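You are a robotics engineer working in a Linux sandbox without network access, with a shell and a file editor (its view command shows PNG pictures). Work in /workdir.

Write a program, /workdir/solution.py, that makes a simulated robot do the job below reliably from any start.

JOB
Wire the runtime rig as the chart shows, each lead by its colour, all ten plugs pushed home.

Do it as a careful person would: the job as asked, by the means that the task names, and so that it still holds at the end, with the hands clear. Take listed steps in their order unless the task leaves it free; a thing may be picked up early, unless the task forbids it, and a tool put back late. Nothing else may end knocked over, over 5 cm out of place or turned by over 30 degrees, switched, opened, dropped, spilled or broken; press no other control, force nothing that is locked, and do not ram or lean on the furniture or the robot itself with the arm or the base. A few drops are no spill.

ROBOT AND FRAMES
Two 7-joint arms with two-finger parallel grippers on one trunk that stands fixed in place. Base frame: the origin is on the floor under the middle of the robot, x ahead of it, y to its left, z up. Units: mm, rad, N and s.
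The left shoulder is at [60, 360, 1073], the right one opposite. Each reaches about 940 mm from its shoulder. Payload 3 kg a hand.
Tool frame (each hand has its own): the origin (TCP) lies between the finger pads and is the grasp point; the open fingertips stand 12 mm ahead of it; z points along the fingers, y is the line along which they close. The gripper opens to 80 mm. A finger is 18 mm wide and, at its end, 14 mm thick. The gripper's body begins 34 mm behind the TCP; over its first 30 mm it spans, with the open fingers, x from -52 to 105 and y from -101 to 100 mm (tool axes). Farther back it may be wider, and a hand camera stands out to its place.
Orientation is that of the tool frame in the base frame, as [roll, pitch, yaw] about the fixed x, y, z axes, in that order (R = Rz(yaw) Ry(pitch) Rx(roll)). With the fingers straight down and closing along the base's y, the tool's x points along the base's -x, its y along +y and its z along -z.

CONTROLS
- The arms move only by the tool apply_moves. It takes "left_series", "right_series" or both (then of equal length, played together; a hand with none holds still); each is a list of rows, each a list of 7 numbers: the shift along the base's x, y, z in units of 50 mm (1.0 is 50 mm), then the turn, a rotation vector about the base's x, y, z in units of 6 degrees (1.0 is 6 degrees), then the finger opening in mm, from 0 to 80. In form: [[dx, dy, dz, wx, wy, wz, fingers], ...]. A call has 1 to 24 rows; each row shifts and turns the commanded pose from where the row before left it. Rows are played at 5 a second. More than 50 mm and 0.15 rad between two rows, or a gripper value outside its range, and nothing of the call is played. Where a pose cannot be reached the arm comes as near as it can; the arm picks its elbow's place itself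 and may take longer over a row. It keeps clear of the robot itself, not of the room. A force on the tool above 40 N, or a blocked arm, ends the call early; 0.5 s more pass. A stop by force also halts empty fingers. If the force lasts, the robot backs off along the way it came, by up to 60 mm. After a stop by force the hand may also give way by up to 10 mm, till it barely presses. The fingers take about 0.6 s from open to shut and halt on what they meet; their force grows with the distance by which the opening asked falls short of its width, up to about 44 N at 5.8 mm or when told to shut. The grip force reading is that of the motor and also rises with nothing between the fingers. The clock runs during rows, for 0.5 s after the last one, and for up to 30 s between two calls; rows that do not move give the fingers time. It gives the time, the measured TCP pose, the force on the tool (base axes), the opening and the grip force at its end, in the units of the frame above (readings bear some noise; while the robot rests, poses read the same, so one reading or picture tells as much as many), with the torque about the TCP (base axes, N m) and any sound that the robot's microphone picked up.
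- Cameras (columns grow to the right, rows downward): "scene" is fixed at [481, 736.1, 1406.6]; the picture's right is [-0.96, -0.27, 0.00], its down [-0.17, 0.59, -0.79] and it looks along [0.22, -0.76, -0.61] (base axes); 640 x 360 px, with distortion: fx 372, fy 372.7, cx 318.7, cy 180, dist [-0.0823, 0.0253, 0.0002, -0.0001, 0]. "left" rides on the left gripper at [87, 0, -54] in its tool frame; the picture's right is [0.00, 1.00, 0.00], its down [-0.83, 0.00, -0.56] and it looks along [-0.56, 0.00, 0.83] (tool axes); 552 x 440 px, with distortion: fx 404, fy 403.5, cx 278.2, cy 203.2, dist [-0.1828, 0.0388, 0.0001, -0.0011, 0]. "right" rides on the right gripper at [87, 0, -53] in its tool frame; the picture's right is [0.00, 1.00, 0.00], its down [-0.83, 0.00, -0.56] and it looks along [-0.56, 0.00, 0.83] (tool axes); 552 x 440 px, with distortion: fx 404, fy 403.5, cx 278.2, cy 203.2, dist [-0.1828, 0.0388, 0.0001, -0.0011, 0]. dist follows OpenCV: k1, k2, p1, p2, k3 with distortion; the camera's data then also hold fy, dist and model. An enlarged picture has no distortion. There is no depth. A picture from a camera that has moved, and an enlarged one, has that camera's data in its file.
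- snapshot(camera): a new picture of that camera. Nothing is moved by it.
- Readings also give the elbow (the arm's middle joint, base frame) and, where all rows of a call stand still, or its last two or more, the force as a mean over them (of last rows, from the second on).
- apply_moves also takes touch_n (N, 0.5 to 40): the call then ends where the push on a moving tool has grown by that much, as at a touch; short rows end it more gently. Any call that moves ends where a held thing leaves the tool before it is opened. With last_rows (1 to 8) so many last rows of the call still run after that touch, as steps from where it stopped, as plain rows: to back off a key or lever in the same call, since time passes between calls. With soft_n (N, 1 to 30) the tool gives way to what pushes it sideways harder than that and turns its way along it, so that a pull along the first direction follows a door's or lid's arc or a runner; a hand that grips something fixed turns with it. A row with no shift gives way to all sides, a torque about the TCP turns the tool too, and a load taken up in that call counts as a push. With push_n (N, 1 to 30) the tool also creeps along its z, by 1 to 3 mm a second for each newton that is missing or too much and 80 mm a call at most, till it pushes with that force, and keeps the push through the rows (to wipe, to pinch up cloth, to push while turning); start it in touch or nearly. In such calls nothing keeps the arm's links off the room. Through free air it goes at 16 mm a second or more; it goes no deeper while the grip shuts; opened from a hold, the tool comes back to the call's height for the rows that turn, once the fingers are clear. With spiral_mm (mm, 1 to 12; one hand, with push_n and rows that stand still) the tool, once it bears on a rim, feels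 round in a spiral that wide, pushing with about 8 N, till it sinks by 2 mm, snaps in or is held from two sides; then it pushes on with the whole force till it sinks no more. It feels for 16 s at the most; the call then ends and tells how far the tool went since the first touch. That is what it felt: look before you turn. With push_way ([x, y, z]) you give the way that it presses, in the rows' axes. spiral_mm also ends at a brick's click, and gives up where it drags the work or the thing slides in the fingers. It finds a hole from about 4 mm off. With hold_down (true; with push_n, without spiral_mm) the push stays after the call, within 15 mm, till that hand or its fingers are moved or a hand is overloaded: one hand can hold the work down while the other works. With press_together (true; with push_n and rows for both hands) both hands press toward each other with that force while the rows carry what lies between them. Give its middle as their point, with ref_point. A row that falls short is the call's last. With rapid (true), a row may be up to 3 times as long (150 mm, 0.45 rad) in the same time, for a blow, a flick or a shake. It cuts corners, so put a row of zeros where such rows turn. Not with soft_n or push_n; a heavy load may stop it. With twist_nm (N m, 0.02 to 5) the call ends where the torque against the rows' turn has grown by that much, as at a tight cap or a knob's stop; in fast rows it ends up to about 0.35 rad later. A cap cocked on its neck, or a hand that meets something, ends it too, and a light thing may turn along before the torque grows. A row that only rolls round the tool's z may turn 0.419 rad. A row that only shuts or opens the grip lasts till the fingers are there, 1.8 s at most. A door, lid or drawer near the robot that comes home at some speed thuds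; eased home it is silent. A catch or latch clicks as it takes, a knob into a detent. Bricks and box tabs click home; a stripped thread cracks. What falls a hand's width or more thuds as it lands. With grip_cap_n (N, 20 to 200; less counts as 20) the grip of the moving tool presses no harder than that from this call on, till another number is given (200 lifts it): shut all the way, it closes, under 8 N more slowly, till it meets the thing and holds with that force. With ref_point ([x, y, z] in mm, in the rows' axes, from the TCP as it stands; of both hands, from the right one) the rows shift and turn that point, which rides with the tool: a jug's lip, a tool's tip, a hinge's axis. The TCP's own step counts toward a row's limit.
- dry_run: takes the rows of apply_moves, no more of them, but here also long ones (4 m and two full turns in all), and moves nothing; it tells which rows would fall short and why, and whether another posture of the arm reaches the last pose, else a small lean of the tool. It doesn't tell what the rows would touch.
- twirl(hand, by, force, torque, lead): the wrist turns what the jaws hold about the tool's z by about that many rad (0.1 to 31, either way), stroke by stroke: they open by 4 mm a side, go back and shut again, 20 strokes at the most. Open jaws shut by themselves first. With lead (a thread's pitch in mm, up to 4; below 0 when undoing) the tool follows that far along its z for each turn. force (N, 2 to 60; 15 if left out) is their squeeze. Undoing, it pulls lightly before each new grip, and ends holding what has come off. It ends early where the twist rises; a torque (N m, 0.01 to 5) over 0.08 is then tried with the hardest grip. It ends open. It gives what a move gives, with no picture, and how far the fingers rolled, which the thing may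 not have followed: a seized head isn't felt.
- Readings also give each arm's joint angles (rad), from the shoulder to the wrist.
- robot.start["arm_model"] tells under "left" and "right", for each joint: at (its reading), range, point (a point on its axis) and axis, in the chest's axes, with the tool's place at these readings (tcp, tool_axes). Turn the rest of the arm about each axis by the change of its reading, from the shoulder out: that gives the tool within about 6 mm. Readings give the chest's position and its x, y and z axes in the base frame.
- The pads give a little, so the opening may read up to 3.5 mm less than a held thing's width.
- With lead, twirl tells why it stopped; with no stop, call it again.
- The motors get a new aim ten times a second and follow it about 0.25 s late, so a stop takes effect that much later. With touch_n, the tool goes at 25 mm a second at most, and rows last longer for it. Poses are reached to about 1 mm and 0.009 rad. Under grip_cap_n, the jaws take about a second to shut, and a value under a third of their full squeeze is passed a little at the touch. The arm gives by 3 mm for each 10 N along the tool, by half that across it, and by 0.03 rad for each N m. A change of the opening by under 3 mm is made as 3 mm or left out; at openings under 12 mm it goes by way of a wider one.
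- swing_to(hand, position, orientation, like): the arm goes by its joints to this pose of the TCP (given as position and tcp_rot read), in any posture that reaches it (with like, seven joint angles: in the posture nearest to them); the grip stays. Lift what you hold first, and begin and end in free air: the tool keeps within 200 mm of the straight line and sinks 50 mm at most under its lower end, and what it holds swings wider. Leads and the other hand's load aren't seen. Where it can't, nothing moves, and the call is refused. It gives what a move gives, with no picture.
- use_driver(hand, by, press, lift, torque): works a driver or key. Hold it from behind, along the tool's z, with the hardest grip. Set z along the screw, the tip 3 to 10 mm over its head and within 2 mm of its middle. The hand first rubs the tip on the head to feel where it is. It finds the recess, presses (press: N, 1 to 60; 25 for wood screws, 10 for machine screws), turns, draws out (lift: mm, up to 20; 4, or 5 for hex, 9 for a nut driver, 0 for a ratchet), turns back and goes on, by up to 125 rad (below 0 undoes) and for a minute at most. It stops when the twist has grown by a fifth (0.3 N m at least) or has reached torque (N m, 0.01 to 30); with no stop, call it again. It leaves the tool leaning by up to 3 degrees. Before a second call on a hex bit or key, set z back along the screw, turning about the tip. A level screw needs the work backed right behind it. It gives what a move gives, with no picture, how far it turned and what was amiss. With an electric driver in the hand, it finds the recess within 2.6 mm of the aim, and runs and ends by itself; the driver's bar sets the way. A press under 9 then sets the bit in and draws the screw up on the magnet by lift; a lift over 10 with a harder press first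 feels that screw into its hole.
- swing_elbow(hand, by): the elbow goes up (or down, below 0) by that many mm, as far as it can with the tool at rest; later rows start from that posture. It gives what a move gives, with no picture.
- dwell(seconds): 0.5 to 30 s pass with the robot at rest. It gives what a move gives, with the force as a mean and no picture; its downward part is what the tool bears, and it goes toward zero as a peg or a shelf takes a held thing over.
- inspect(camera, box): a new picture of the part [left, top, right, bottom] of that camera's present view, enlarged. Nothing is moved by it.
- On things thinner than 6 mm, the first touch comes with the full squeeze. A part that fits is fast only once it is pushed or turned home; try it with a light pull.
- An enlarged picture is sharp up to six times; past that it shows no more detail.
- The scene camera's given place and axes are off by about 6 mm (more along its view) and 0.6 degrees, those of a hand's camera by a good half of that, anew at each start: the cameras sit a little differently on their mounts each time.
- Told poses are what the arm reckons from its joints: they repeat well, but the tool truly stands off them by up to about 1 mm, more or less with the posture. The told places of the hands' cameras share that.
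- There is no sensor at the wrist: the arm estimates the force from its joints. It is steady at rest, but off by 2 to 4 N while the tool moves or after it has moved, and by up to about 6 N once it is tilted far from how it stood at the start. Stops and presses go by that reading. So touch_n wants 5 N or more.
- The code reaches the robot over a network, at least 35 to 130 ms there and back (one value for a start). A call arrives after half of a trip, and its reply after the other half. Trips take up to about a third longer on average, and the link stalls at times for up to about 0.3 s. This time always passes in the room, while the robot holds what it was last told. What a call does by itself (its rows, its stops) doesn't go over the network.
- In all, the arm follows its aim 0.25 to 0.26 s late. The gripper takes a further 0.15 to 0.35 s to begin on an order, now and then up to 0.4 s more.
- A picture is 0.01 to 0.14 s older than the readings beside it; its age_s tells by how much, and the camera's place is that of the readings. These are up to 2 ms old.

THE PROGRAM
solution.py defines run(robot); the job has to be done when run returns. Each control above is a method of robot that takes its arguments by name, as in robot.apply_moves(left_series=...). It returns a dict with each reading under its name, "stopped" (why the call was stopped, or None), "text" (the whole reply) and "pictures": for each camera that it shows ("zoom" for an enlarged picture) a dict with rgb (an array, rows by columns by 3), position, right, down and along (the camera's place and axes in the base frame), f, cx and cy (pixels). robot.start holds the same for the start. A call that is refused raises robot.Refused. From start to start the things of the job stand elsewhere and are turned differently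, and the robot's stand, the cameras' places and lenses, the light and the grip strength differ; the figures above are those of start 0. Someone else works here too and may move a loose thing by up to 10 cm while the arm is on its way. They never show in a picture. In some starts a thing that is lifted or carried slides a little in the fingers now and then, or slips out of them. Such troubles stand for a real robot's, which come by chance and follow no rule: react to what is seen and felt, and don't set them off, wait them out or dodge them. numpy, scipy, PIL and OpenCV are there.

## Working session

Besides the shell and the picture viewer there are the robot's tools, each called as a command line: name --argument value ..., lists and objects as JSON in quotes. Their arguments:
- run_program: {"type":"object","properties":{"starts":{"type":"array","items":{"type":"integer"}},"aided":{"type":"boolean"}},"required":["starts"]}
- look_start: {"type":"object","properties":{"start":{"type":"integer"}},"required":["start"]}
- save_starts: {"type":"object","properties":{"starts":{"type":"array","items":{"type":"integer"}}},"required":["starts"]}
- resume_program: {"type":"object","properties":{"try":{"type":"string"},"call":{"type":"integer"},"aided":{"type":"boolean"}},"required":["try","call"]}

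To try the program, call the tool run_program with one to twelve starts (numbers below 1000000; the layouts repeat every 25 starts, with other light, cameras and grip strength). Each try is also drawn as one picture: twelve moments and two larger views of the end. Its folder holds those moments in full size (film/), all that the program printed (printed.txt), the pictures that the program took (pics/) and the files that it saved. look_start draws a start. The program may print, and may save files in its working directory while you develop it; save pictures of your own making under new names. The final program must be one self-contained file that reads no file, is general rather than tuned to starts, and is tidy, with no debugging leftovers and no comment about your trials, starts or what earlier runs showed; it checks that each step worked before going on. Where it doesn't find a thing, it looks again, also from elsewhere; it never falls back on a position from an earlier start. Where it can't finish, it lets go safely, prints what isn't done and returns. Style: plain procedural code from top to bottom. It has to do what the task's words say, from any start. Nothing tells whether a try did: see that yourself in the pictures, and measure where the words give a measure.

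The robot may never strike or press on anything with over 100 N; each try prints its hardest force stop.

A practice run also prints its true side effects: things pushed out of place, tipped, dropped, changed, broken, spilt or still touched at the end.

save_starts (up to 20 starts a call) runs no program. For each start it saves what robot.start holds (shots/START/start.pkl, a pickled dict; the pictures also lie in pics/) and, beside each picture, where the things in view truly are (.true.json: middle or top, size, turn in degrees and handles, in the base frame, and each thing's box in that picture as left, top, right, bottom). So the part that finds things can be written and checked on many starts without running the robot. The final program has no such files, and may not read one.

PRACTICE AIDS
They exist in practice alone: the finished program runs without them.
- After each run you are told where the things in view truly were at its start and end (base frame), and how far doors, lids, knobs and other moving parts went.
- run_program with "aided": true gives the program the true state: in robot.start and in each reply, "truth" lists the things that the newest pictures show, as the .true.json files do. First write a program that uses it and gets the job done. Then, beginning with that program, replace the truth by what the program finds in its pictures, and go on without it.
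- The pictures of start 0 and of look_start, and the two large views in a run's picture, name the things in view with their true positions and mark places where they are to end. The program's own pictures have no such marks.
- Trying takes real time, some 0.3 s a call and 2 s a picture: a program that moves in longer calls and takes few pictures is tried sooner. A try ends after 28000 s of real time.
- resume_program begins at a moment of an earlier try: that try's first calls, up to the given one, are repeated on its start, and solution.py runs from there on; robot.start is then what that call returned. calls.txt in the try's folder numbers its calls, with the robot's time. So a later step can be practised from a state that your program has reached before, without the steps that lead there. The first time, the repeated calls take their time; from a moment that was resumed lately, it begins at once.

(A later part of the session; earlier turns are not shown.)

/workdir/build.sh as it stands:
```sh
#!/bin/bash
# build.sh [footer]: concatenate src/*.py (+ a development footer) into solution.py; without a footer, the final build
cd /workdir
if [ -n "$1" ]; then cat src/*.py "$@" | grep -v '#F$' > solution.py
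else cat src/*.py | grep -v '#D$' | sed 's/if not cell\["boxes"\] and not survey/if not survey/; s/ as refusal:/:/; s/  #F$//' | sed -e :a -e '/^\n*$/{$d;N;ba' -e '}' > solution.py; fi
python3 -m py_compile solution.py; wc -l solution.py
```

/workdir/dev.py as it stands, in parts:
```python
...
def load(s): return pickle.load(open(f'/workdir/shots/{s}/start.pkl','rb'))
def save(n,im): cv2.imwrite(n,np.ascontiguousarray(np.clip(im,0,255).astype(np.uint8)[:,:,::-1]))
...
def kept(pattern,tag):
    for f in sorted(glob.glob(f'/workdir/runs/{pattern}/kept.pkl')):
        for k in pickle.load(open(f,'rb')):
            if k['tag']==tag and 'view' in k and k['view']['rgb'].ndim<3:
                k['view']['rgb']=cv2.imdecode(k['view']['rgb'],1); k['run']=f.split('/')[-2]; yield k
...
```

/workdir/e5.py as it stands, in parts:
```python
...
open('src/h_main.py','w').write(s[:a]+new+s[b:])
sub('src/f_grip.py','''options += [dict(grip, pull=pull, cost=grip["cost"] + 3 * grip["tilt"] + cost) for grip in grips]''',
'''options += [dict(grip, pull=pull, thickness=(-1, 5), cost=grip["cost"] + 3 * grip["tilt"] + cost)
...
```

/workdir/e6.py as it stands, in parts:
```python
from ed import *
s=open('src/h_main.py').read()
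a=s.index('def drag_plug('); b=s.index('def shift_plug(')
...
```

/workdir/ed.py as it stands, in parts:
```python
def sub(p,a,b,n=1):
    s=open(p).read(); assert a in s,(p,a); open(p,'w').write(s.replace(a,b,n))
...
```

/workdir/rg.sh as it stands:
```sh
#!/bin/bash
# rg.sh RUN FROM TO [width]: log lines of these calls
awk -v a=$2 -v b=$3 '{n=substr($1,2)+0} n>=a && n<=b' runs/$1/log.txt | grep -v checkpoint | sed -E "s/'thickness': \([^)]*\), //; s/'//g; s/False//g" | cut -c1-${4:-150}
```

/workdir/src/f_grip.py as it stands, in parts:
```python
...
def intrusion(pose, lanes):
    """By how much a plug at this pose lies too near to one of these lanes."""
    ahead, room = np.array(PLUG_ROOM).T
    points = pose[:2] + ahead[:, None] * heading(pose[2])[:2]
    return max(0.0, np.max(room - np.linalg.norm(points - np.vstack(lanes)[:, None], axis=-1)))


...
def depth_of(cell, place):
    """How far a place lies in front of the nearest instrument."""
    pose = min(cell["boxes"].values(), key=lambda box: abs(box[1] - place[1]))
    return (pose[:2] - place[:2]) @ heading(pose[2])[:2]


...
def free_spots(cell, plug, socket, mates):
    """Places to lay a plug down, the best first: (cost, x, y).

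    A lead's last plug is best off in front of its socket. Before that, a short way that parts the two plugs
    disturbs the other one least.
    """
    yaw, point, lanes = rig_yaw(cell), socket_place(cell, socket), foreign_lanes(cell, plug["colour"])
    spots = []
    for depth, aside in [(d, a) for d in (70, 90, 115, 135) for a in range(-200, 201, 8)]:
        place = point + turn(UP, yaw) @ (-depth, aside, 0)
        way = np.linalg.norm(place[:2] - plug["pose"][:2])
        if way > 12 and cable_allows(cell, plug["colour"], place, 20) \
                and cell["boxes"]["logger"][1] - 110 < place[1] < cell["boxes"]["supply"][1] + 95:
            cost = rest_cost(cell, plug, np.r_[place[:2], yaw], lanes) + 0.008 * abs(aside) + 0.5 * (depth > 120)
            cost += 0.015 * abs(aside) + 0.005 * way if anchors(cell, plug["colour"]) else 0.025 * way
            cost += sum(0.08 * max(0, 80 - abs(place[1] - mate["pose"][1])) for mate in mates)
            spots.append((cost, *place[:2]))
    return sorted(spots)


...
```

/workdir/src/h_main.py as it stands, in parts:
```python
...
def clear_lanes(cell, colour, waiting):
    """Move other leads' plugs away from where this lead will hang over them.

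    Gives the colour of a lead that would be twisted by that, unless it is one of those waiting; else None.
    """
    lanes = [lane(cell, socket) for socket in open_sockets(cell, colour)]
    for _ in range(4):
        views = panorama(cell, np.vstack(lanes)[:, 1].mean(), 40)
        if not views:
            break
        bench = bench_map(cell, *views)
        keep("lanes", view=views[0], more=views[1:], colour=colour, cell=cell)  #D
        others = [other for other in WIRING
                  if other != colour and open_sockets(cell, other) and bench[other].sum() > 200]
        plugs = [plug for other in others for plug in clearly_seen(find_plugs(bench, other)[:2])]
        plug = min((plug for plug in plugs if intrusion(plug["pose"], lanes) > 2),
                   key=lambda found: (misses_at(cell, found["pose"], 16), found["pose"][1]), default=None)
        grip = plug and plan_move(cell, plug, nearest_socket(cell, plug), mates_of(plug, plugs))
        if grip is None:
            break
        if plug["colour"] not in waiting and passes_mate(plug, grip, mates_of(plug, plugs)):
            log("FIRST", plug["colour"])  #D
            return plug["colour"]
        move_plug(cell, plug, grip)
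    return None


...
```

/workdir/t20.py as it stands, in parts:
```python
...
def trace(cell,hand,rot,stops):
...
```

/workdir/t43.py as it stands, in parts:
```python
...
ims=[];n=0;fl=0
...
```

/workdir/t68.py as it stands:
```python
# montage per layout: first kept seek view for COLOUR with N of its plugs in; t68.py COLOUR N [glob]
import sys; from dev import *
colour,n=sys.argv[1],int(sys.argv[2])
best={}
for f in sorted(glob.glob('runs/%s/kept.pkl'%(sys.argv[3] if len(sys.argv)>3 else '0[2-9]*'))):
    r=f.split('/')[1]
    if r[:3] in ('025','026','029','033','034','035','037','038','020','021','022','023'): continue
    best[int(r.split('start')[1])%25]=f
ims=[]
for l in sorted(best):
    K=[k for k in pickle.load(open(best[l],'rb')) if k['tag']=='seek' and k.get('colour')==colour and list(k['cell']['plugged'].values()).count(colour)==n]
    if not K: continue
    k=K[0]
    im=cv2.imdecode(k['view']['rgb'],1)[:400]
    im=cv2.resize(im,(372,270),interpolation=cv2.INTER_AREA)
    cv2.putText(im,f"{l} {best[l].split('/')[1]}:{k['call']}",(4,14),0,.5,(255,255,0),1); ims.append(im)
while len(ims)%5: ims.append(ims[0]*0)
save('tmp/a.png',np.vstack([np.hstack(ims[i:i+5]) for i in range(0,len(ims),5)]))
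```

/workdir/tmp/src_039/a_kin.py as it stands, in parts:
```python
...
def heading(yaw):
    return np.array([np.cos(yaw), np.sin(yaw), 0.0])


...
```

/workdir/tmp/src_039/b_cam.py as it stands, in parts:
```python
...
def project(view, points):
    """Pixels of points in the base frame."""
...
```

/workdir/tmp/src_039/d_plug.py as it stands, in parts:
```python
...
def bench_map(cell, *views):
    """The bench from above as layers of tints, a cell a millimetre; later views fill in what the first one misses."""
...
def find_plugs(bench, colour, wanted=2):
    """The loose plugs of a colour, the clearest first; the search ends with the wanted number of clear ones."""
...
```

```bash
cd /workdir && cat > tmp/e.py <<'EOF'
from ed import sub
sub('src/f_grip.py','''    for depth, aside in [(d, a) for d in (70, 90, 115, 135) for a in range(-200, 201, 8)]:
''','''    depths = [depth for depth in (70, 90, 115, 135, 160, 185) if depth < max(140, depth_of(cell, plug["pose"]) + 35)]
    for depth, aside in [(d, a) for d in depths for a in range(-200, 201, 8)]:
''')
sub('src/h_main.py','intrusion(plug["pose"], lanes) > 2)','intrusion(plug["pose"], lanes) > 5)')
EOF
PYTHONPATH=. python3 tmp/e.py; python3 t71.py white 11 16 21 23 8 6 &
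cat > t72.py <<'EOF'
from dev import *
import dev
K=[k for k in pickle.load(open('runs/039_start332/kept.pkl','rb')) if k['tag']=='seek' and k['colour']=='yellow' and k['call']>300]
print([k['call'] for k in K]); ims=[]
dev.PLUG_LIKENESS=0.36
for k in K[:5]:
    V=[dict(v,rgb=cv2.imdecode(v['rgb'],1)) for v in [k['view']]+k['more']]; b=bench_map(k['cell'],*V)
    P=find_plugs(b,'yellow',1); im=V[0]['rgb'].copy()
    print(k['call'],[(p['pose']*[1,1,57.3],round(p['likeness'],2),len(p['course'])) for p in P])
    for p in P:
        a,c=[project(V[0],np.r_[p['pose'][:2],746]+heading(p['pose'][2])*s).astype(int) for s in (-15,15)]
        cv2.arrowedLine(im,tuple(a),tuple(c),(0,0,255),1)
    ims.append(im[:300,60:480])
save('tmp/a.png',np.hstack(ims[:4]))
EOF
python3 t72.py; wait
```

```text
6 g(139,-5) i25->(69,-24) c2.2 | g(112,+55) i18->(114,+88) c1.4
8 g(147,-11) i24->(160,-59) c2.3 | g(119,+49) i19->(115,+85) c1.5
11 g(168,-87) | g(157,-22) i11->(184,-3) c1.5
16 g(141,-26) i23->(159,-57) c2.0 | g(143,+40) i12->(159,+55) c1.4
[311, 315, 320, 325, 329, 333, 343, 348, 362, 559, 563, 568, 573, 577, 581, 591, 596, 610, 631, 635, 640, 645, 649, 653, 663, 668, 682, 703, 707, 712, 717, 721, 725, 735, 740, 754]
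311 [(array([673.88, 142.64,  31.47]), np.float64(0.4), 28)]
315 [(array([671.96, 141.67,  35.08]), np.float64(0.45), 28), (array([665.64,  97.49, 149.56]), np.float64(0.44), 25)]
320 []
325 [(array([683.93, 152.05,  36.31]), np.float64(0.39), 28)]
329 []
21 g(151,+17) i16->(184,-11) c1.8 | g(115,+72) i6->(115,+102) c1.5
23 g(164,-99) | g(156,-34) i9->(184,-14) c1.6
```

View /workdir/tmp/a.png

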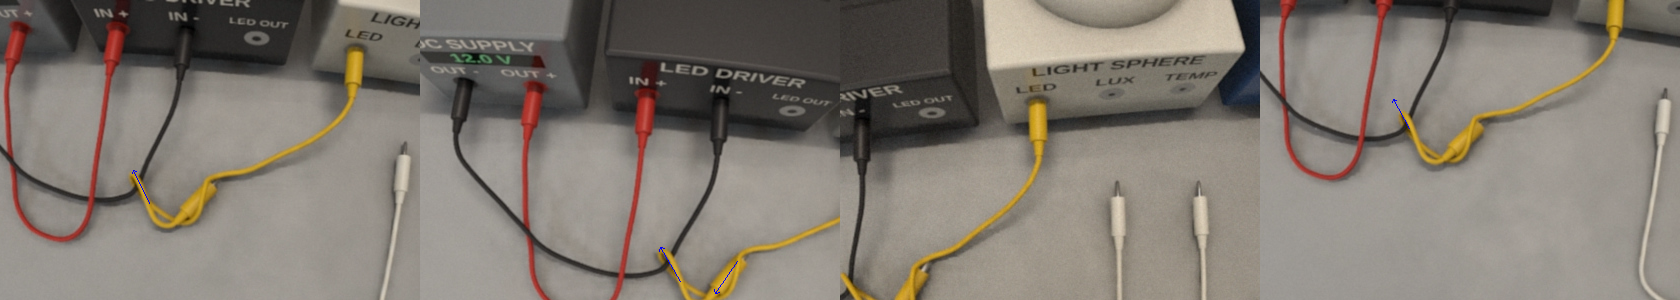

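```bash
cd /workdir && ./build.sh && python3 lint.py solution.py; ./build.sh foot/dev.py && rm -rf tmp/src_040 && cp -r src tmp/src_040
```

```text
1868 solution.py
unused top ['run']
no docstring ['turn', 'heading', 'wrap', 'tool_pose', 'joints', 'arrived', 'corners', 'set_fingers', 'park', 'shows', 'plane_grid', 'disc', 'grown', 'socket_point', 'map_values', 'plug_grid', 'clearly_seen', 'open_sockets', 'socket_place', 'nearer_hand', 'rig_yaw', 'grasp_pose', 'hand_gap', 'closed_loops', 'lift', 'nearest_socket', 'note_miss', 'mates_of', 'move_plug', 'run']
1202 122 return (middle + side * np.cos(angles) + out * (BODY + np.sqrt(LOOP_SIDE ** 2 - side @ side) * np.sin(angles)))[:, :2]
1214 122 return [lane(cell, socket) for pair in WIRING.values() for socket in pair if socket not in open_sockets(cell, colour)]
1347 123 start, end = [np.linalg.norm(place - rot[:, 2] * 15 - [left, right], axis=1).sum() for place in (pos, pos + shift)]
1983 solution.py
```

run_program --starts '[351,352,354,356,357,358,360,361,363,364,366,370]'

```text
start 351: the program ran to its end; ended at 635 s after 508 calls; force stops 1, the hardest at 40 N; side effects: none; picture: runs/040_start351/film.png
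truly, at the start (base frame, mm): black lead middle [526.0, -21.0, 745.0]; black plug middle [616.0, 37.0, 746.0], turned -76.0 degrees; black plug middle [627.0, -30.0, 746.0], turned -74.0 degrees; red lead middle [526.0, 179.0, 743.0]; red plug middle [628.0, 197.0, 746.0], turned -98.0 degrees; red plug middle [619.0, 132.0, 746.0], turned -98.0 degrees; yellow lead middle [540.0, -101.0, 744.0]; yellow plug middle [638.0, -107.0, 746.0], turned -112.0 degrees; yellow plug middle [619.0, -168.0, 746.0], turned -113.0 degrees; green lead middle [527.0, -385.0, 743.0]; green plug middle [630.0, -386.0, 746.0], turned -110.0 degrees; green plug middle [608.0, -448.0, 746.0], turned -110.0 degrees; white lead middle [563.0, -214.0, 743.0]; white plug middle [665.0, -224.0, 746.0], turned -114.0 degrees; white plug middle [638.0, -284.0, 746.0], turned -114.0 degrees; bench supply middle [814.0, 140.0, 795.0], turned -86.0 degrees
truly, at the end (base frame, mm): black lead middle [638.0, 52.0, 767.0]; black plug middle [715.0, 160.0, 782.0], turned -85.0 degrees; black plug middle [727.0, -34.0, 782.0], turned -90.0 degrees; red lead middle [628.0, 55.0, 764.0]; red plug middle [719.0, 105.0, 782.0], turned -86.0 degrees; red plug middle [728.0, 20.0, 782.0], turned -90.0 degrees; yellow lead middle [654.0, -81.0, 766.0]; yellow plug middle [725.0, -87.0, 782.0], turned -92.0 degrees; yellow plug middle [724.0, -162.0, 782.0], turned -92.0 degrees; green lead middle [639.0, -298.0, 765.0]; green plug middle [727.0, -217.0, 782.0], turned -90.0 degrees; green plug middle [728.0, -355.0, 782.0], turned -89.0 degrees; white lead middle [639.0, -332.0, 762.0]; white plug middle [727.0, -271.0, 782.0], turned -90.0 degrees; white plug middle [728.0, -411.0, 782.0], turned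 -90.0 degrees; scrap tray middle [585.0, 525.0, 773.0], turned -90.0 degrees

start 352: the program ran to its end; ended at 652 s after 560 calls; force stops 1, the hardest at 40 N; side effects: none; picture: runs/040_start352/film.png
truly, at the start (base frame, mm): black lead middle [634.0, 113.0, 745.0]; black plug middle [732.0, 156.0, 746.0], turned -86.0 degrees; black plug middle [731.0, 90.0, 746.0], turned -83.0 degrees; red lead middle [526.0, 191.0, 742.0]; red plug middle [618.0, 240.0, 746.0], turned -81.0 degrees; red plug middle [628.0, 175.0, 746.0], turned -81.0 degrees; yellow lead middle [573.0, 54.0, 744.0]; yellow plug middle [670.0, 32.0, 747.0], turned -124.0 degrees; yellow plug middle [644.0, -16.0, 746.0], turned -115.0 degrees; green lead middle [600.0, -235.0, 743.0]; green plug middle [699.0, -207.0, 746.0], turned -93.0 degrees; green plug middle [695.0, -273.0, 746.0], turned -93.0 degrees; white lead middle [585.0, -119.0, 743.0]; white plug middle [686.0, -103.0, 746.0], turned -100.0 degrees; white plug middle [675.0, -168.0, 746.0], turned -100.0 degrees; runtime logger middle [850.0, -232.0, 795.0], turned -90.0 degrees
truly, at the end (base frame, mm): black lead middle [683.0, 195.0, 763.0]; black plug middle [756.0, 303.0, 782.0], turned -80.0 degrees; black plug middle [779.0, 118.0, 782.0], turned -90.0 degrees; red lead middle [682.0, 186.0, 769.0]; red plug middle [765.0, 249.0, 782.0], turned -82.0 degrees; red plug middle [779.0, 172.0, 782.0], turned -90.0 degrees; yellow lead middle [706.0, 69.0, 765.0]; yellow plug middle [775.0, 63.0, 782.0], turned -88.0 degrees; yellow plug middle [775.0, -11.0, 782.0], turned -92.0 degrees; green lead middle [686.0, -137.0, 765.0]; green plug middle [777.0, -66.0, 782.0],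 turned -90.0 degrees; green plug middle [777.0, -204.0, 782.0], turned -90.0 degrees; white lead middle [686.0, -190.0, 764.0]; white plug middle [775.0, -120.0, 782.0], turned -90.0 degrees; white plug middle [778.0, -260.0, 782.0], turned -90.0 degrees; bench supply middle [857.0, 291.0, 795.0], turned -81.0 degrees

start 354: the program ran to its end; ended at 603 s after 489 calls; force stops 0; side effects: none; picture: runs/040_start354/film.png
truly, at the start (base frame, mm): black lead middle [613.0, 57.0, 743.0]; black plug middle [703.0, 109.0, 746.0], turned -78.0 degrees; black plug middle [716.0, 45.0, 746.0], turned -78.0 degrees; red lead middle [632.0, 227.0, 743.0]; red plug middle [733.0, 252.0, 746.0], turned -94.0 degrees; red plug middle [727.0, 186.0, 746.0], turned -94.0 degrees; yellow lead middle [588.0, -103.0, 743.0]; yellow plug middle [676.0, -54.0, 746.0], turned -80.0 degrees; yellow plug middle [688.0, -119.0, 746.0], turned -80.0 degrees; green lead middle [555.0, -311.0, 743.0]; green plug middle [657.0, -323.0, 746.0], turned -115.0 degrees; green plug middle [629.0, -383.0, 746.0], turned -115.0 degrees; white lead middle [644.0, -259.0, 743.0]; white plug middle [738.0, -217.0, 746.0], turned -84.0 degrees; white plug middle [744.0, -283.0, 746.0], turned -84.0 degrees; bench supply middle [875.0, 183.0, 795.0], turned -90.0 degrees
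truly, at the end (base frame, mm): black lead middle [693.0, 116.0, 767.0]; black plug middle [778.0, 210.0, 782.0], turned -90.0 degrees; black plug middle [779.0, 22.0, 782.0], turned -90.0 degrees; red lead middle [682.0, 114.0, 763.0]; red plug middle [777.0, 155.0, 782.0], turned -90.0 degrees; red plug middle [779.0, 76.0, 782.0], turned -90.0 degrees; yellow lead middle [682.0, -73.0, 765.0]; yellow plug middle [776.0, -32.0, 782.0], turned -90.0 degrees; yellow plug middle [775.0, -114.0, 782.0], turned -90.0 degrees; green lead middle [690.0, -243.0, 780.0]; green plug middle [778.0, -168.0, 782.0], turned 91.0 degrees; green plug middle [777.0, -304.0, 781.0], turned -86.0 degrees; white lead middle [686.0, -291.0, 766.0]; white plug middle [777.0, -222.0, 782.0], turned -89.0 degrees; white plug middle [777.0, -360.0, 782.0], turned -91.0 degrees; fume fan rotor middle [900.0, 484.0, 862.0], turned to 0.0 degrees (shut 0.0, open 360.0)
truly, parts that move: fume fan rotor turns from 0 (shut) to 360 (open) degrees: 0 at the start, 0 to 0 on the way, 0 at the end

start 356: the program ran to its end; ended at 645 s after 532 calls; force stops 0; side effects: none; picture: runs/040_start356/film.png
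truly, at the start (base frame, mm): black lead middle [611.0, 108.0, 743.0]; black plug middle [714.0, 121.0, 746.0], turned -102.0 degrees; black plug middle [701.0, 56.0, 746.0], turned -102.0 degrees; red lead middle [572.0, 195.0, 744.0]; red plug middle [674.0, 175.0, 746.0], turned -120.0 degrees; red plug middle [640.0, 116.0, 747.0], turned -120.0 degrees; yellow lead middle [557.0, -43.0, 744.0]; yellow plug middle [647.0, 5.0, 746.0], turned -78.0 degrees; yellow plug middle [655.0, -53.0, 746.0], turned -78.0 degrees; green lead middle [578.0, -308.0, 743.0]; green plug middle [653.0, -238.0, 746.0], turned -65.0 degrees; green plug middle [680.0, -298.0, 746.0], turned -65.0 degrees; white lead middle [630.0, -53.0, 743.0]; white plug middle [723.0, -11.0, 746.0], turned -85.0 degrees; white plug middle [729.0, -77.0, 746.0], turned -84.0 degrees; runtime logger middle [846.0, -287.0, 795.0], turned -90.0 degrees
truly, at the end (base frame, mm): black lead middle [694.0, 165.0, 767.0]; black plug middle [778.0, 261.0, 782.0], turned -90.0 degrees; black plug middle [779.0, 68.0, 782.0], turned -90.0 degrees; red lead middle [683.0, 163.0, 763.0]; red plug middle [778.0, 205.0, 782.0], turned -90.0 degrees; red plug middle [779.0, 122.0, 782.0], turned -90.0 degrees; yellow lead middle [682.0, -24.0, 766.0]; yellow plug middle [775.0, 14.0, 783.0], turned -90.0 degrees; yellow plug middle [775.0, -63.0, 782.0], turned -91.0 degrees; green lead middle [686.0, -195.0, 765.0]; green plug middle [776.0, -117.0, 782.0], turned -90.0 degrees; green plug middle [773.0, -258.0, 782.0], turned -91.0 degrees; white lead middle [688.0, -230.0, 761.0]; white plug middle [776.0, -171.0, 782.0], turned -90.0 degrees; white plug middle [773.0, -314.0, 782.0], turned -91.0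 degrees; fume fan middle [900.0, 530.0, 845.0], turned 180.0 degrees

start 357: the program ran to its end; ended at 794 s after 648 calls; force stops 0; side effects: none; picture: runs/040_start357/film.png
truly, at the start (base frame, mm): black lead middle [581.0, 145.0, 744.0]; black plug middle [669.0, 200.0, 746.0], turned -77.0 degrees; black plug middle [684.0, 135.0, 746.0], turned -76.0 degrees; red lead middle [593.0, 332.0, 743.0]; red plug middle [697.0, 341.0, 746.0], turned -103.0 degrees; red plug middle [681.0, 277.0, 746.0], turned -103.0 degrees; yellow lead middle [570.0, 80.0, 744.0]; yellow plug middle [669.0, 60.0, 746.0], turned -120.0 degrees; yellow plug middle [635.0, 3.0, 746.0], turned -121.0 degrees; green lead middle [524.0, -246.0, 742.0]; green plug middle [602.0, -178.0, 746.0], turned -68.0 degrees; green plug middle [627.0, -240.0, 746.0], turned -68.0 degrees; white lead middle [607.0, -89.0, 743.0]; white plug middle [707.0, -66.0, 746.0], turned -96.0 degrees; white plug middle [700.0, -132.0, 746.0], turned -96.0 degrees; runtime logger middle [850.0, -232.0, 795.0], turned -90.0 degrees
truly, at the end (base frame, mm): black lead middle [694.0, 208.0, 768.0]; black plug middle [778.0, 311.0, 782.0], turned -90.0 degrees; black plug middle [778.0, 117.0, 782.0], turned -90.0 degrees; red lead middle [682.0, 212.0, 763.0]; red plug middle [778.0, 255.0, 782.0], turned -90.0 degrees; red plug middle [778.0, 172.0, 782.0], turned -90.0 degrees; yellow lead middle [709.0, 69.0, 767.0]; yellow plug middle [775.0, 64.0, 782.0], turned -90.0 degrees; yellow plug middle [775.0, -14.0, 782.0], turned -90.0 degrees; green lead middle [685.0, -136.0, 766.0]; green plug middle [777.0, -68.0, 782.0], turned -90.0 degrees; green plug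 middle [777.0, -204.0, 782.0], turned -90.0 degrees; white lead middle [686.0, -191.0, 765.0]; white plug middle [778.0, -122.0, 782.0], turned -90.0 degrees; white plug middle [778.0, -260.0, 782.0], turned -91.0 degrees; bench supply middle [875.0, 283.0, 795.0], turned -90.0 degrees

start 358: the program ran to its end; ended at 842 s after 632 calls; force stops 0; side effects: none; picture: runs/040_start358/film.png
truly, at the start (base frame, mm): black lead middle [471.0, 122.0, 743.0]; black plug middle [558.0, 178.0, 746.0], turned -76.0 degrees; black plug middle [574.0, 114.0, 746.0], turned -76.0 degrees; red lead middle [474.0, 304.0, 743.0]; red plug middle [578.0, 300.0, 746.0], turned -111.0 degrees; red plug middle [554.0, 238.0, 746.0], turned -111.0 degrees; yellow lead middle [514.0, 15.0, 743.0]; yellow plug middle [604.0, 61.0, 746.0], turned -82.0 degrees; yellow plug middle [613.0, -4.0, 746.0], turned -82.0 degrees; green lead middle [470.0, -251.0, 743.0]; green plug middle [543.0, -179.0, 746.0], turned -64.0 degrees; green plug middle [572.0, -239.0, 746.0], turned -64.0 degrees; white lead middle [408.0, 38.0, 741.0]; white plug middle [510.0, 27.0, 746.0], turned -116.0 degrees; white plug middle [482.0, -33.0, 746.0], turned -115.0 degrees; bench supply middle [775.0, 283.0, 795.0], turned -90.0 degrees
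truly, at the end (base frame, mm): black lead middle [593.0, 216.0, 767.0]; black plug middle [678.0, 311.0, 782.0], turned -90.0 degrees; black plug middle [678.0, 120.0, 782.0], turned -90.0 degrees; red lead middle [583.0, 214.0, 763.0]; red plug middle [678.0, 255.0, 782.0], turned -90.0 degrees; red plug middle [679.0, 174.0, 782.0], turned -90.0 degrees; yellow lead middle [581.0, 27.0, 764.0]; yellow plug middle [674.0, 66.0, 782.0], turned -90.0 degrees; yellow plug middle [674.0, -13.0, 781.0], turned -90.0 degrees; green lead middle [586.0, -135.0, 768.0]; green plug middle [678.0, -67.0, 782.0], turned -90.0 degrees; green plug middle [677.0, -204.0, 783.0], turned -90.0 degrees; white lead middle [586.0, -189.0, 766.0]; white plug middle [678.0, -121.0, 782.0], turned -90.0 degrees; white plug middle [678.0, -260.0, 782.0], turned -90.0 degrees; bench supply middle [775.0, 283.0, 795.0], turned -90.0 degrees

start 360: the program ran to its end; ended at 594 s after 504 calls; force stops 0; side effects: none; picture: runs/040_start360/film.png
truly, at the start (base frame, mm): black lead middle [485.0, 182.0, 743.0]; black plug middle [589.0, 185.0, 746.0], turned -107.0 degrees; black plug middle [569.0, 122.0, 746.0], turned -107.0 degrees; red lead middle [489.0, 307.0, 743.0]; red plug middle [593.0, 301.0, 746.0], turned -112.0 degrees; red plug middle [568.0, 239.0, 746.0], turned -112.0 degrees; yellow lead middle [521.0, -8.0, 743.0]; yellow plug middle [613.0, 32.0, 746.0], turned -85.0 degrees; yellow plug middle [618.0, -33.0, 746.0], turned -85.0 degrees; green lead middle [518.0, -179.0, 743.0]; green plug middle [620.0, -192.0, 746.0], turned -116.0 degrees; green plug middle [591.0, -251.0, 746.0], turned -116.0 degrees; white lead middle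 [446.0, -102.0, 743.0]; white plug middle [540.0, -61.0, 746.0], turned -85.0 degrees; white plug middle [546.0, -126.0, 746.0], turned -87.0 degrees; bench supply middle [775.0, 283.0, 795.0], turned -90.0 degrees
truly, at the end (base frame, mm): black lead middle [593.0, 214.0, 767.0]; black plug middle [677.0, 311.0, 782.0], turned -90.0 degrees; black plug middle [679.0, 118.0, 782.0], turned -90.0 degrees; red lead middle [582.0, 215.0, 763.0]; red plug middle [678.0, 255.0, 782.0], turned -90.0 degrees; red plug middle [678.0, 172.0, 782.0], turned -90.0 degrees; yellow lead middle [581.0, 27.0, 765.0]; yellow plug middle [676.0, 64.0, 782.0], turned -89.0 degrees; yellow plug middle [674.0, -13.0, 782.0], turned -90.0 degrees; green lead middle [587.0, -144.0, 766.0]; green plug middle [677.0, -67.0, 782.0], turned -90.0 degrees; green plug middle [676.0, -205.0, 782.0], turned -89.0 degrees; white lead middle [589.0, -179.0, 762.0]; white plug middle [676.0, -121.0, 782.0], turned -90.0 degrees; white plug middle [678.0, -260.0, 782.0], turned -90.0 degrees; alcohol bottle cap middle [725.0, 665.0, 894.0], turned -80.0 degrees

start 361: the program ran to its end; ended at 615 s after 542 calls; force stops 0; side effects: none; picture: runs/040_start361/film.png
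truly, at the start (base frame, mm): black lead middle [636.0, 125.0, 743.0]; black plug middle [735.0, 162.0, 746.0], turned -84.0 degrees; black plug middle [734.0, 99.0, 746.0], turned -87.0 degrees; red lead middle [559.0, 343.0, 743.0]; red plug middle [660.0, 320.0, 746.0], turned -121.0 degrees; red plug middle [626.0, 263.0, 746.0], turned -121.0 degrees; yellow lead middle [603.0, 49.0, 743.0]; yellow plug middle [700.0, 45.0, 746.0], turned -111.0 degrees; yellow plug middle [687.0, -8.0, 746.0], turned -109.0 degrees; green lead middle [534.0, -152.0, 743.0]; green plug middle [625.0, -104.0, 746.0], turned -81.0 degrees; green plug middle [636.0, -168.0, 746.0], turned -81.0 degrees; white lead middle [634.0, -99.0, 743.0]; white plug middle [732.0, -68.0, 746.0], turned -91.0 degrees; white plug middle [730.0, -134.0, 746.0], turned -91.0 degrees; bench supply middle [856.0, 279.0, 795.0], turned -90.0 degrees
truly, at the end (base frame, mm): black lead middle [684.0, 209.0, 767.0]; black plug middle [759.0, 307.0, 782.0], turned -90.0 degrees; black plug middle [778.0, 118.0, 782.0], turned -90.0 degrees; red lead middle [673.0, 204.0, 763.0]; red plug middle [759.0, 252.0, 782.0], turned -90.0 degrees; red plug middle [778.0, 171.0, 782.0], turned -90.0 degrees; yellow lead middle [682.0, 26.0, 763.0]; yellow plug middle [776.0, 63.0, 782.0], turned -89.0 degrees; yellow plug middle [774.0, -13.0, 781.0], turned -90.0 degrees; green lead middle [686.0, -136.0, 766.0]; green plug middle [777.0, -67.0, 782.0], turned -90.0 degrees; green plug middle [778.0, -204.0, 782.0], turned -90.0 degrees; white lead middle [687.0, -192.0, 764.0]; white plug middle [778.0, -121.0, 782.0], turned -90.0 degrees; white plug middle [778.0, -260.0, 782.0], turned -90.0 degrees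; scrap tray middle [635.0, 675.0, 773.0], turned -90.0 degrees

start 363: the program ran to its end; ended at 955 s after 706 calls; force stops 0; side effects: none; picture: runs/040_start363/film.png
truly, at the start (base frame, mm): black lead middle [573.0, 101.0, 743.0]; black plug middle [672.0, 133.0, 746.0], turned -91.0 degrees; black plug middle [671.0, 67.0, 746.0], turned -91.0 degrees; red lead middle [504.0, 188.0, 743.0]; red plug middle [589.0, 248.0, 746.0], turned -74.0 degrees; red plug middle [608.0, 184.0, 746.0], turned -74.0 degrees; yellow lead middle [558.0, 6.0, 744.0]; yellow plug middle [657.0, 28.0, 746.0], turned -100.0 degrees; yellow plug middle [645.0, -37.0, 746.0], turned -100.0 degrees; green lead middle [547.0, -272.0, 743.0]; green plug middle [635.0, -219.0, 746.0], turned -78.0 degrees; green plug middle [649.0, -283.0, 746.0], turned -78.0 degrees; white lead middle [452.0, -19.0, 741.0]; white plug middle [554.0, -24.0, 746.0], turned -112.0 degrees; white plug middle [530.0, -86.0, 746.0], turned -112.0 degrees; runtime logger middle [800.0, -282.0, 795.0], turned -90.0 degrees
truly, at the end (base frame, mm): black lead middle [644.0, 164.0, 767.0]; black plug middle [728.0, 261.0, 782.0], turned -90.0 degrees; black plug middle [729.0, 68.0, 782.0], turned -90.0 degrees; red lead middle [632.0, 162.0, 763.0]; red plug middle [728.0, 205.0, 782.0], turned -90.0 degrees; red plug middle [728.0, 121.0, 782.0], turned -90.0 degrees; yellow lead middle [633.0, -29.0, 767.0]; yellow plug middle [725.0, 13.0, 782.0], turned -90.0 degrees; yellow plug middle [725.0, -62.0, 782.0], turned -91.0 degrees; green lead middle [638.0, -179.0, 765.0]; green plug middle [727.0, -116.0, 782.0], turned -90.0 degrees; green plug middle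 [728.0, -254.0, 782.0], turned -90.0 degrees; white lead middle [639.0, -239.0, 760.0]; white plug middle [727.0, -170.0, 782.0], turned -90.0 degrees; white plug middle [727.0, -309.0, 782.0], turned -91.0 degrees; fume fan middle [850.0, 530.0, 845.0], turned 180.0 degrees

start 364: the program ran to its end; ended at 816 s after 673 calls; force stops 0; side effects: none; picture: runs/040_start364/film.png
truly, at the start (base frame, mm): black lead middle [615.0, 163.0, 743.0]; black plug middle [707.0, 211.0, 746.0], turned -81.0 degrees; black plug middle [717.0, 146.0, 746.0], turned -81.0 degrees; red lead middle [604.0, 280.0, 743.0]; red plug middle [681.0, 351.0, 746.0], turned -65.0 degrees; red plug middle [708.0, 291.0, 746.0], turned -65.0 degrees; yellow lead middle [580.0, -23.0, 743.0]; yellow plug middle [646.0, 53.0, 746.0], turned -60.0 degrees; yellow plug middle [679.0, -4.0, 746.0], turned -60.0 degrees; green lead middle [608.0, -225.0, 743.0]; green plug middle [709.0, -236.0, 746.0], turned -115.0 degrees; green plug middle [683.0, -298.0, 746.0], turned -116.0 degrees; white lead middle [641.0, -193.0, 744.0]; white plug middle [696.0, -106.0, 746.0], turned -51.0 degrees; white plug middle [736.0, -157.0, 746.0], turned -51.0 degrees; runtime logger middle [850.0, -232.0, 795.0], turned -90.0 degrees
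truly, at the end (base frame, mm): black lead middle [680.0, 209.0, 768.0]; black plug middle [748.0, 314.0, 782.0], turned -87.0 degrees; black plug middle [779.0, 118.0, 782.0], turned -90.0 degrees; red lead middle [670.0, 206.0, 762.0]; red plug middle [751.0, 259.0, 782.0], turned -87.0 degrees; red plug middle [779.0, 171.0, 782.0], turned -90.0 degrees; yellow lead middle [682.0, 25.0, 764.0]; yellow plug middle [774.0, 64.0, 782.0], turned -90.0 degrees; yellow plug middle [775.0, -12.0, 781.0], turned -90.0 degrees; green lead middle [689.0, -145.0, 765.0]; green plug middle [777.0, -66.0, 782.0], turned -91.0 degrees; green plug middle [777.0, -204.0, 782.0], turned -90.0 degrees; white lead middle [689.0, -180.0, 762.0]; white plug middle [777.0, -120.0, 782.0], turned -90.0 degrees; white plug middle [777.0, -260.0, 782.0], turned -90.0 degrees; bench supply middle [846.0, 291.0, 795.0], turned -87.0 degrees

start 366: the program ran to its end; ended at 706 s after 596 calls; force stops 0; side effects: none; picture: runs/040_start366/film.png
truly, at the start (base frame, mm): black lead middle [582.0, 164.0, 743.0]; black plug middle [682.0, 192.0, 746.0], turned -93.0 degrees; black plug middle [679.0, 126.0, 746.0], turned -93.0 degrees; red lead middle [601.0, 337.0, 743.0]; red plug middle [705.0, 347.0, 746.0], turned -103.0 degrees; red plug middle [690.0, 282.0, 746.0], turned -103.0 degrees; yellow lead middle [564.0, 31.0, 744.0]; yellow plug middle [666.0, 49.0, 746.0], turned -98.0 degrees; yellow plug middle [651.0, -17.0, 747.0], turned -99.0 degrees; green lead middle [554.0, -197.0, 743.0]; green plug middle [652.0, -167.0, 746.0], turned -92.0 degrees; green plug middle [650.0, -233.0, 746.0], turned -92.0 degrees; white lead middle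 [641.0, -14.0, 743.0]; white plug middle [743.0, -7.0, 746.0], turned -106.0 degrees; white plug middle [726.0, -71.0, 746.0], turned -104.0 degrees; runtime logger middle [828.0, -235.0, 795.0], turned -95.0 degrees
truly, at the end (base frame, mm): black lead middle [682.0, 202.0, 767.0]; black plug middle [757.0, 308.0, 782.0], turned -73.0 degrees; black plug middle [778.0, 118.0, 782.0], turned -91.0 degrees; red lead middle [680.0, 202.0, 764.0]; red plug middle [772.0, 254.0, 782.0], turned -73.0 degrees; red plug middle [778.0, 172.0, 782.0], turned -90.0 degrees; yellow lead middle [681.0, 25.0, 764.0]; yellow plug middle [774.0, 64.0, 782.0], turned -90.0 degrees; yellow plug middle [773.0, -13.0, 782.0], turned -90.0 degrees; green lead middle [686.0, -140.0, 766.0]; green plug middle [776.0, -67.0, 782.0], turned -90.0 degrees; green plug middle [777.0, -208.0, 782.0], turned -90.0 degrees; white lead middle [686.0, -190.0, 763.0]; white plug middle [776.0, -121.0, 782.0], turned -90.0 degrees; white plug middle [777.0, -264.0, 782.0], turned -91.0 degrees; bench supply middle [859.0, 309.0, 795.0], turned -73.0 degrees

start 370: the program ran to its end; ended at 646 s after 495 calls; force stops 0; side effects: none; picture: runs/040_start370/film.png
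truly, at the start (base frame, mm): black lead middle [539.0, 126.0, 744.0]; black plug middle [639.0, 97.0, 746.0], turned -123.0 degrees; black plug middle [601.0, 43.0, 746.0], turned -125.0 degrees; red lead middle [532.0, 204.0, 744.0]; red plug middle [624.0, 253.0, 746.0], turned -81.0 degrees; red plug middle [634.0, 189.0, 746.0], turned -80.0 degrees; yellow lead middle [544.0, -72.0, 743.0]; yellow plug middle [643.0, -49.0, 746.0], turned -96.0 degrees; yellow plug middle [635.0, -115.0, 746.0], turned -96.0 degrees; green lead middle [531.0, -313.0, 743.0]; green plug middle [630.0, -284.0, 746.0], turned -92.0 degrees; green plug middle [628.0, -350.0, 746.0], turned -92.0 degrees; white lead middle [571.0, -184.0, 743.0]; white plug middle [667.0, -147.0, 746.0], turned -88.0 degrees; white plug middle [669.0, -213.0, 746.0], turned -88.0 degrees; bench supply middle [801.0, 190.0, 795.0], turned -89.0 degrees
truly, at the end (base frame, mm): black lead middle [632.0, 111.0, 774.0]; black plug middle [728.0, 18.0, 782.0], turned 90.0 degrees; black plug middle [703.0, 216.0, 782.0], turned 92.0 degrees; red lead middle [621.0, 106.0, 765.0]; red plug middle [704.0, 160.0, 782.0], turned -88.0 degrees; red plug middle [729.0, 72.0, 782.0], turned -90.0 degrees; yellow lead middle [632.0, -74.0, 765.0]; yellow plug middle [726.0, -36.0, 782.0], turned -90.0 degrees; yellow plug middle [725.0, -113.0, 782.0], turned -90.0 degrees; green lead middle [638.0, -249.0, 767.0]; green plug middle [727.0, -167.0, 782.0], turned -89.0 degrees; green plug middle [728.0, -304.0, 782.0], turned -89.0 degrees; white lead middle [640.0, -273.0, 767.0]; white plug middle [727.0, -221.0, 782.0], turned -91.0 degrees; white plug middle [728.0, -360.0, 782.0], turned -91.0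 degrees; fume fan middle [850.0, 480.0, 845.0], turned 180.0 degrees
```

```bash
cd /workdir; python3 ev.py '040*'; for s in 351 352; do grep -B6 -A3 '!! STOP' runs/040_start$s/log.txt | cut -c1-260; echo; done; grep -h calibrated runs/040_start366/log.txt runs/040_start352/log.txt | cut -c1-200; cat runs/040*/printed.txt
```

```text
040:351 Sb r r b b Ry(260) <y y Sg w w g g 
040:352 Sb <r r b b Ry(206) *@@@y y w w g Rg~(477) Tg(504) g 
040:354 r r b Rb(180) b y y Sg w w g Tg(444) g 
040:356 Sb <r r b b Sw y y Sg Sg w w g Sg <g 
040:357 Sb r r b b Ry(244) X(256) Ty(275) Sy#<X(295) Sy<* y Sy#<X(371) Sy* y w w g Tg(598) g 
040:358 Sb r r b X(184) b Sw y y Sg Sg#<X(363) Sg#<X(393) w w g Sg g 
040:360 Sb <r r b b y y Sg w w g g 
040:361 Sb r r b b y y Sg w w Tg(456) g g 
040:363 Sb r r b ?X(156) Rb(181) b y y Sg w w g Rg~(457) ~X(474) ~X(489) ~X(504) ~X(519) Rg~(544) Sg~X(561) Sg Sg~X(600) Tg(637) Sg g 
040:364 r r b Tb(182) Tb(203) Rb(224) Tb(245) Tb(266) @b y y Sg w w ~X(537) ~X(560) ~<g ~g 
040:366 Sb r r b b Fw Sg Sg w w y Ty(435) y <g Tg(545) g 
040:370 Sb r r Tb(133) Tb(154) b b y y Sg<#<X(314) Sg w w g g 

[210] seek yellow 23 [[616.6, 25.3, -79.4, 86.6], [631.7, 47.4, -103.3, 75.8], [648.1, 164.2, 98.1, 52.5]] true []
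[210] plan yellow ('driver', 'LED OUT') 0.0 [[631.7, 47.4, -103.3, 75.8]] {'tilt': 0.77, 'back': 26.0, 'skew': 0.56, 'opening': 37.9, 'cost': 9.3, 'roll': 0.0, 'hand': 'left'}
[210] plan yellow ('sphere', 'LED') 30 [[616.6, 25.3, -79.4, 86.6]] None
[213] close [[616.3, 25.2, -80.0, 90.0], [631.4, 47.2, -102.8, 78.4], [631.4, 47.3, -102.9, 78.5]] true []
[213] replan {'tilt': 0.77, 'back': 26.0, 'skew': 0.56, 'opening': 37.9, 'cost': 10.09, 'roll': 0.0, 'hand': 'left'}
[216] down [-0.2 0.5 4. ] [-1.0, -2.3, 10.6] False
[218] !! STOP apply_moves stopped in row 1 (left hand): the force on the tool passed its limit at 40 N (the readings are from after the stop); the
[218] shut 10.7 [-0.8, -1.7, 1.9] 3.7
[221] foreign 0.0 [np.int32(6)]
[224] foreign 0.0 [np.int32(3)]

[18] calibrated 37 3.02 {'supply': ([776.6, 284.8, 16.8]), 'driver': ([789.5, 118.3,  0.1]), 'sphere': ([789.2, -66.4, -0.1]), 'logger': ([ 767.7, -228.2,  -5.3])}
[17] calibrated 37 1.84 {'supply': ([773.1, 277.9,  8.4]), 'driver': ([789.5, 118.1, -0.1]), 'sphere': ([789. , -66.8, -0.2]), 'logger': ([ 788.7, -232. ,  -0.1])}
```

```bash
cd /workdir && python3 t68.py green 0 '040*' && cp tmp/a.png tmp/b.png && python3 t68.py green 1 '040*' && python3 -c "
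import cv2,numpy as np
a,b=cv2.imread('tmp/b.png'),cv2.imread('tmp/a.png')
T=lambda m:[m[r*270:(r+1)*270,c*372:(c+1)*372] for r in range(3) for c in range(5)][:12]
A,B=T(a),T(b)
cv2.imwrite('tmp/a.png',cv2.resize(np.vstack([np.hstack(X[i:i+6]) for i in (0,6) for X in (A,B)]),None,fx=.85,fy=.85,interpolation=cv2.INTER_AREA))"
```

```text
(no output)
```

View /workdir/tmp/a.png

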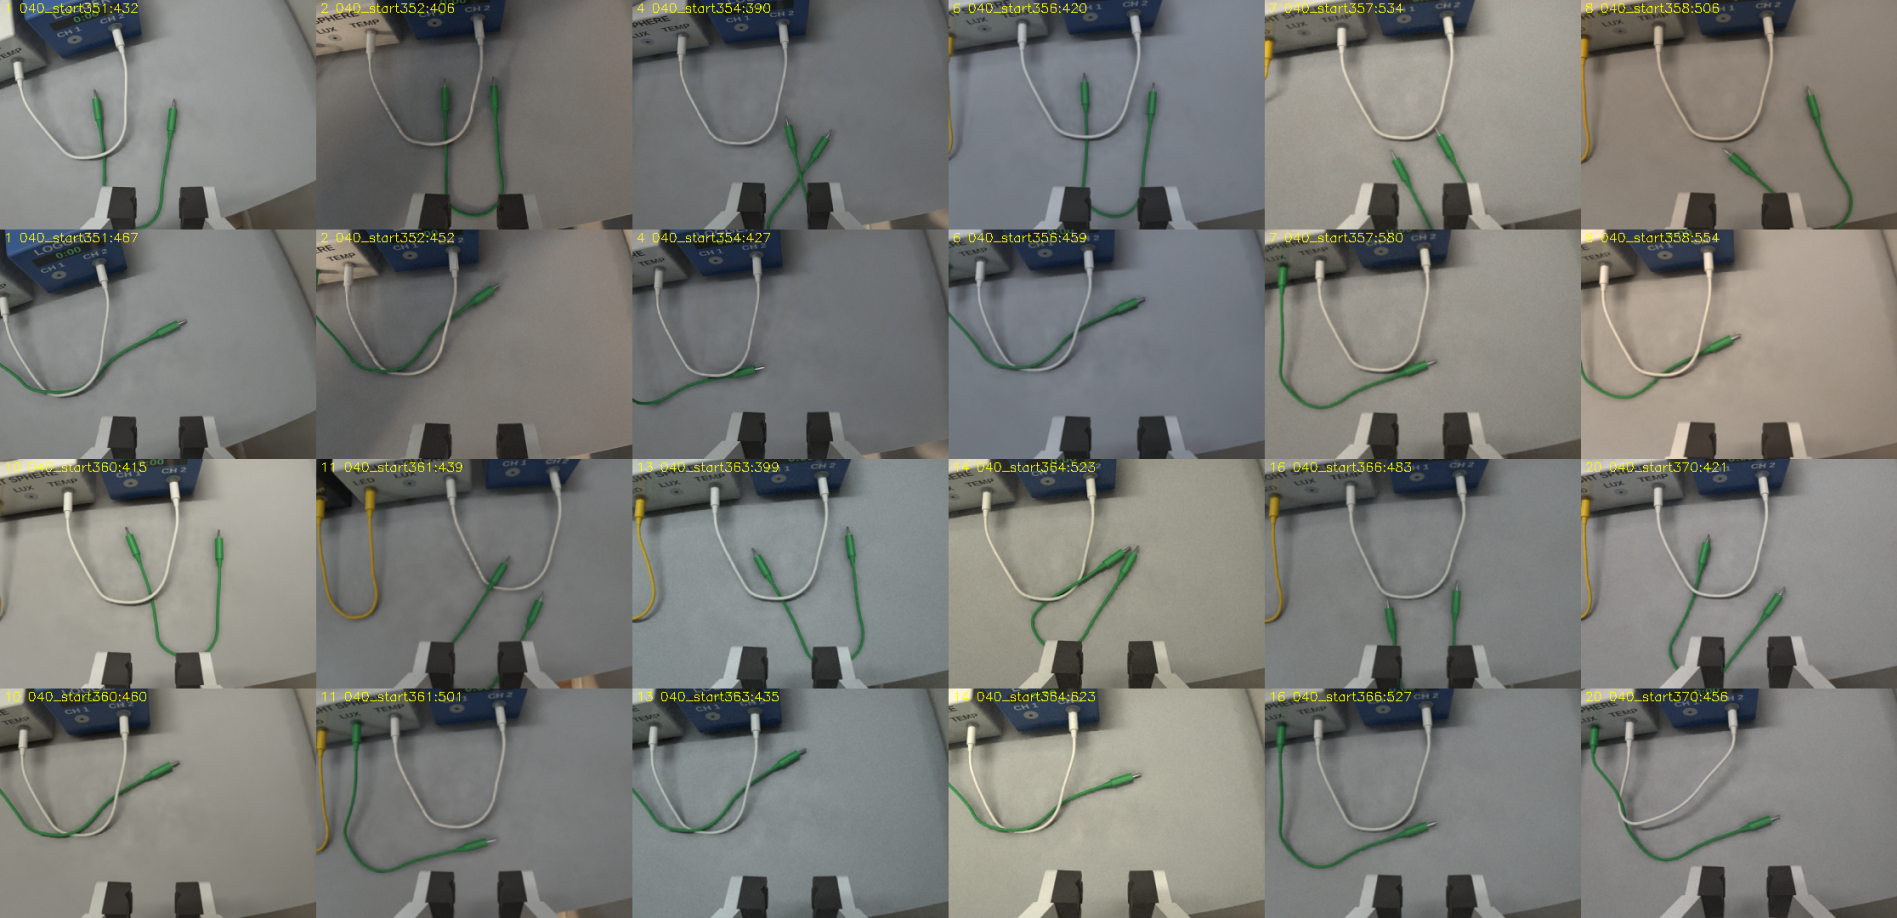

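```bash
cd /workdir && grep -n -i "force" runs/040_start351/calls.txt | head -5 | cut -c1-250; python3 - <<'EOF'
import pickle
for t in pickle.load(open('runs/040_start351/trace.pkl','rb')):
    if t['stopped']: print(t['call'],t['stopped'][:140],t.get('left_force'),t.get('right_force'))
EOF
./rg.sh 040_start351 228 262 230
```

```text
272 stopped in row 4 (right hand): the force on the tool changed by as much as was asked; the commanded pose now lies on the row's line, as far  [-0.6, -2.4, 2.9] [3.9, 3.7, 5.3]
275 stopped in row 4 (right hand): the force on the tool passed its limit at 40 N (the readings are from after the stop); the commanded pose is  [-0.3, -3.1, 2.6] [2.1, 3.2, 4.7]
[228]   push 3.8 F 4.1 [-4.1 -2.7 -0.7] [ 3.8 -0.2 0.2]   0
[229]   push 5.1 F 6.0 [-6. -2.1 0. ] [5.1 0. 0.1]   0
[230]   push 7.2 F 5.3 [-5.3 -1.1 -0.2] [ 7.2 -0.3 0. ]   0
[231]   push 8.6 F 7.2 [-7.2 -2.1 -0.2] [8.6 0.1 0.3]   0
[232]   push 9.7 F 10.1 [-10.1 -2.5  0.1] [9.7 0.2 0.2]   0
[233]   push 10.5 F 12.3 [-12.3 -2.9  0.6] [10.5 0.8 0. ]   0
[234]   push 12.0 F 13.6 [-13.6 -3.5  1.4] [12.  0.7 -0.1]   0
[235]   push 13.5 F 15.1 [-15.1 -2.9  2.8] [13.5 0.6 -0.4] True  0
[237] left [-1.0, 0.4, 0.8]
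[237] PLUGGED black (driver, IN -) 289.3
[245] seek yellow -137 [[599.1, -128.6, -70.1, 92.2], [650.6, -109.5, -84.9, 84.4]] true []
[245] plan yellow (driver, LED OUT) 0.0 [[650.6, -109.5, -84.9, 84.4]] None
[245] plan yellow (sphere, LED) 30 [[599.1, -128.6, -70.1, 92.2]] None
[245] DRAG yellow [[650.6, -109.5, -84.9, 84.4]] {tilt: 0.77, back: 15.0, skew: 0.0, rise: 0.0, opening: 0.0, pull: [-65.0, -0.0], cost: 7.33, hand: right}
[250] down [-0.  0.4 -0.2] [0.4, 1.1, 1.9] 
[252] shut 0.0 [1.0, 1.5, 2.5] -0.2
[253] dragged [-64.3 -0.2  0.2] 
[258] left drag [0.4, 0.3, 1.4]
[260] lettering driver [741. -31.8  0. ] 0.85 []
[260] AFTER DRAG driver [ 1.1 1.2 -0. ]
[260] MISS
```

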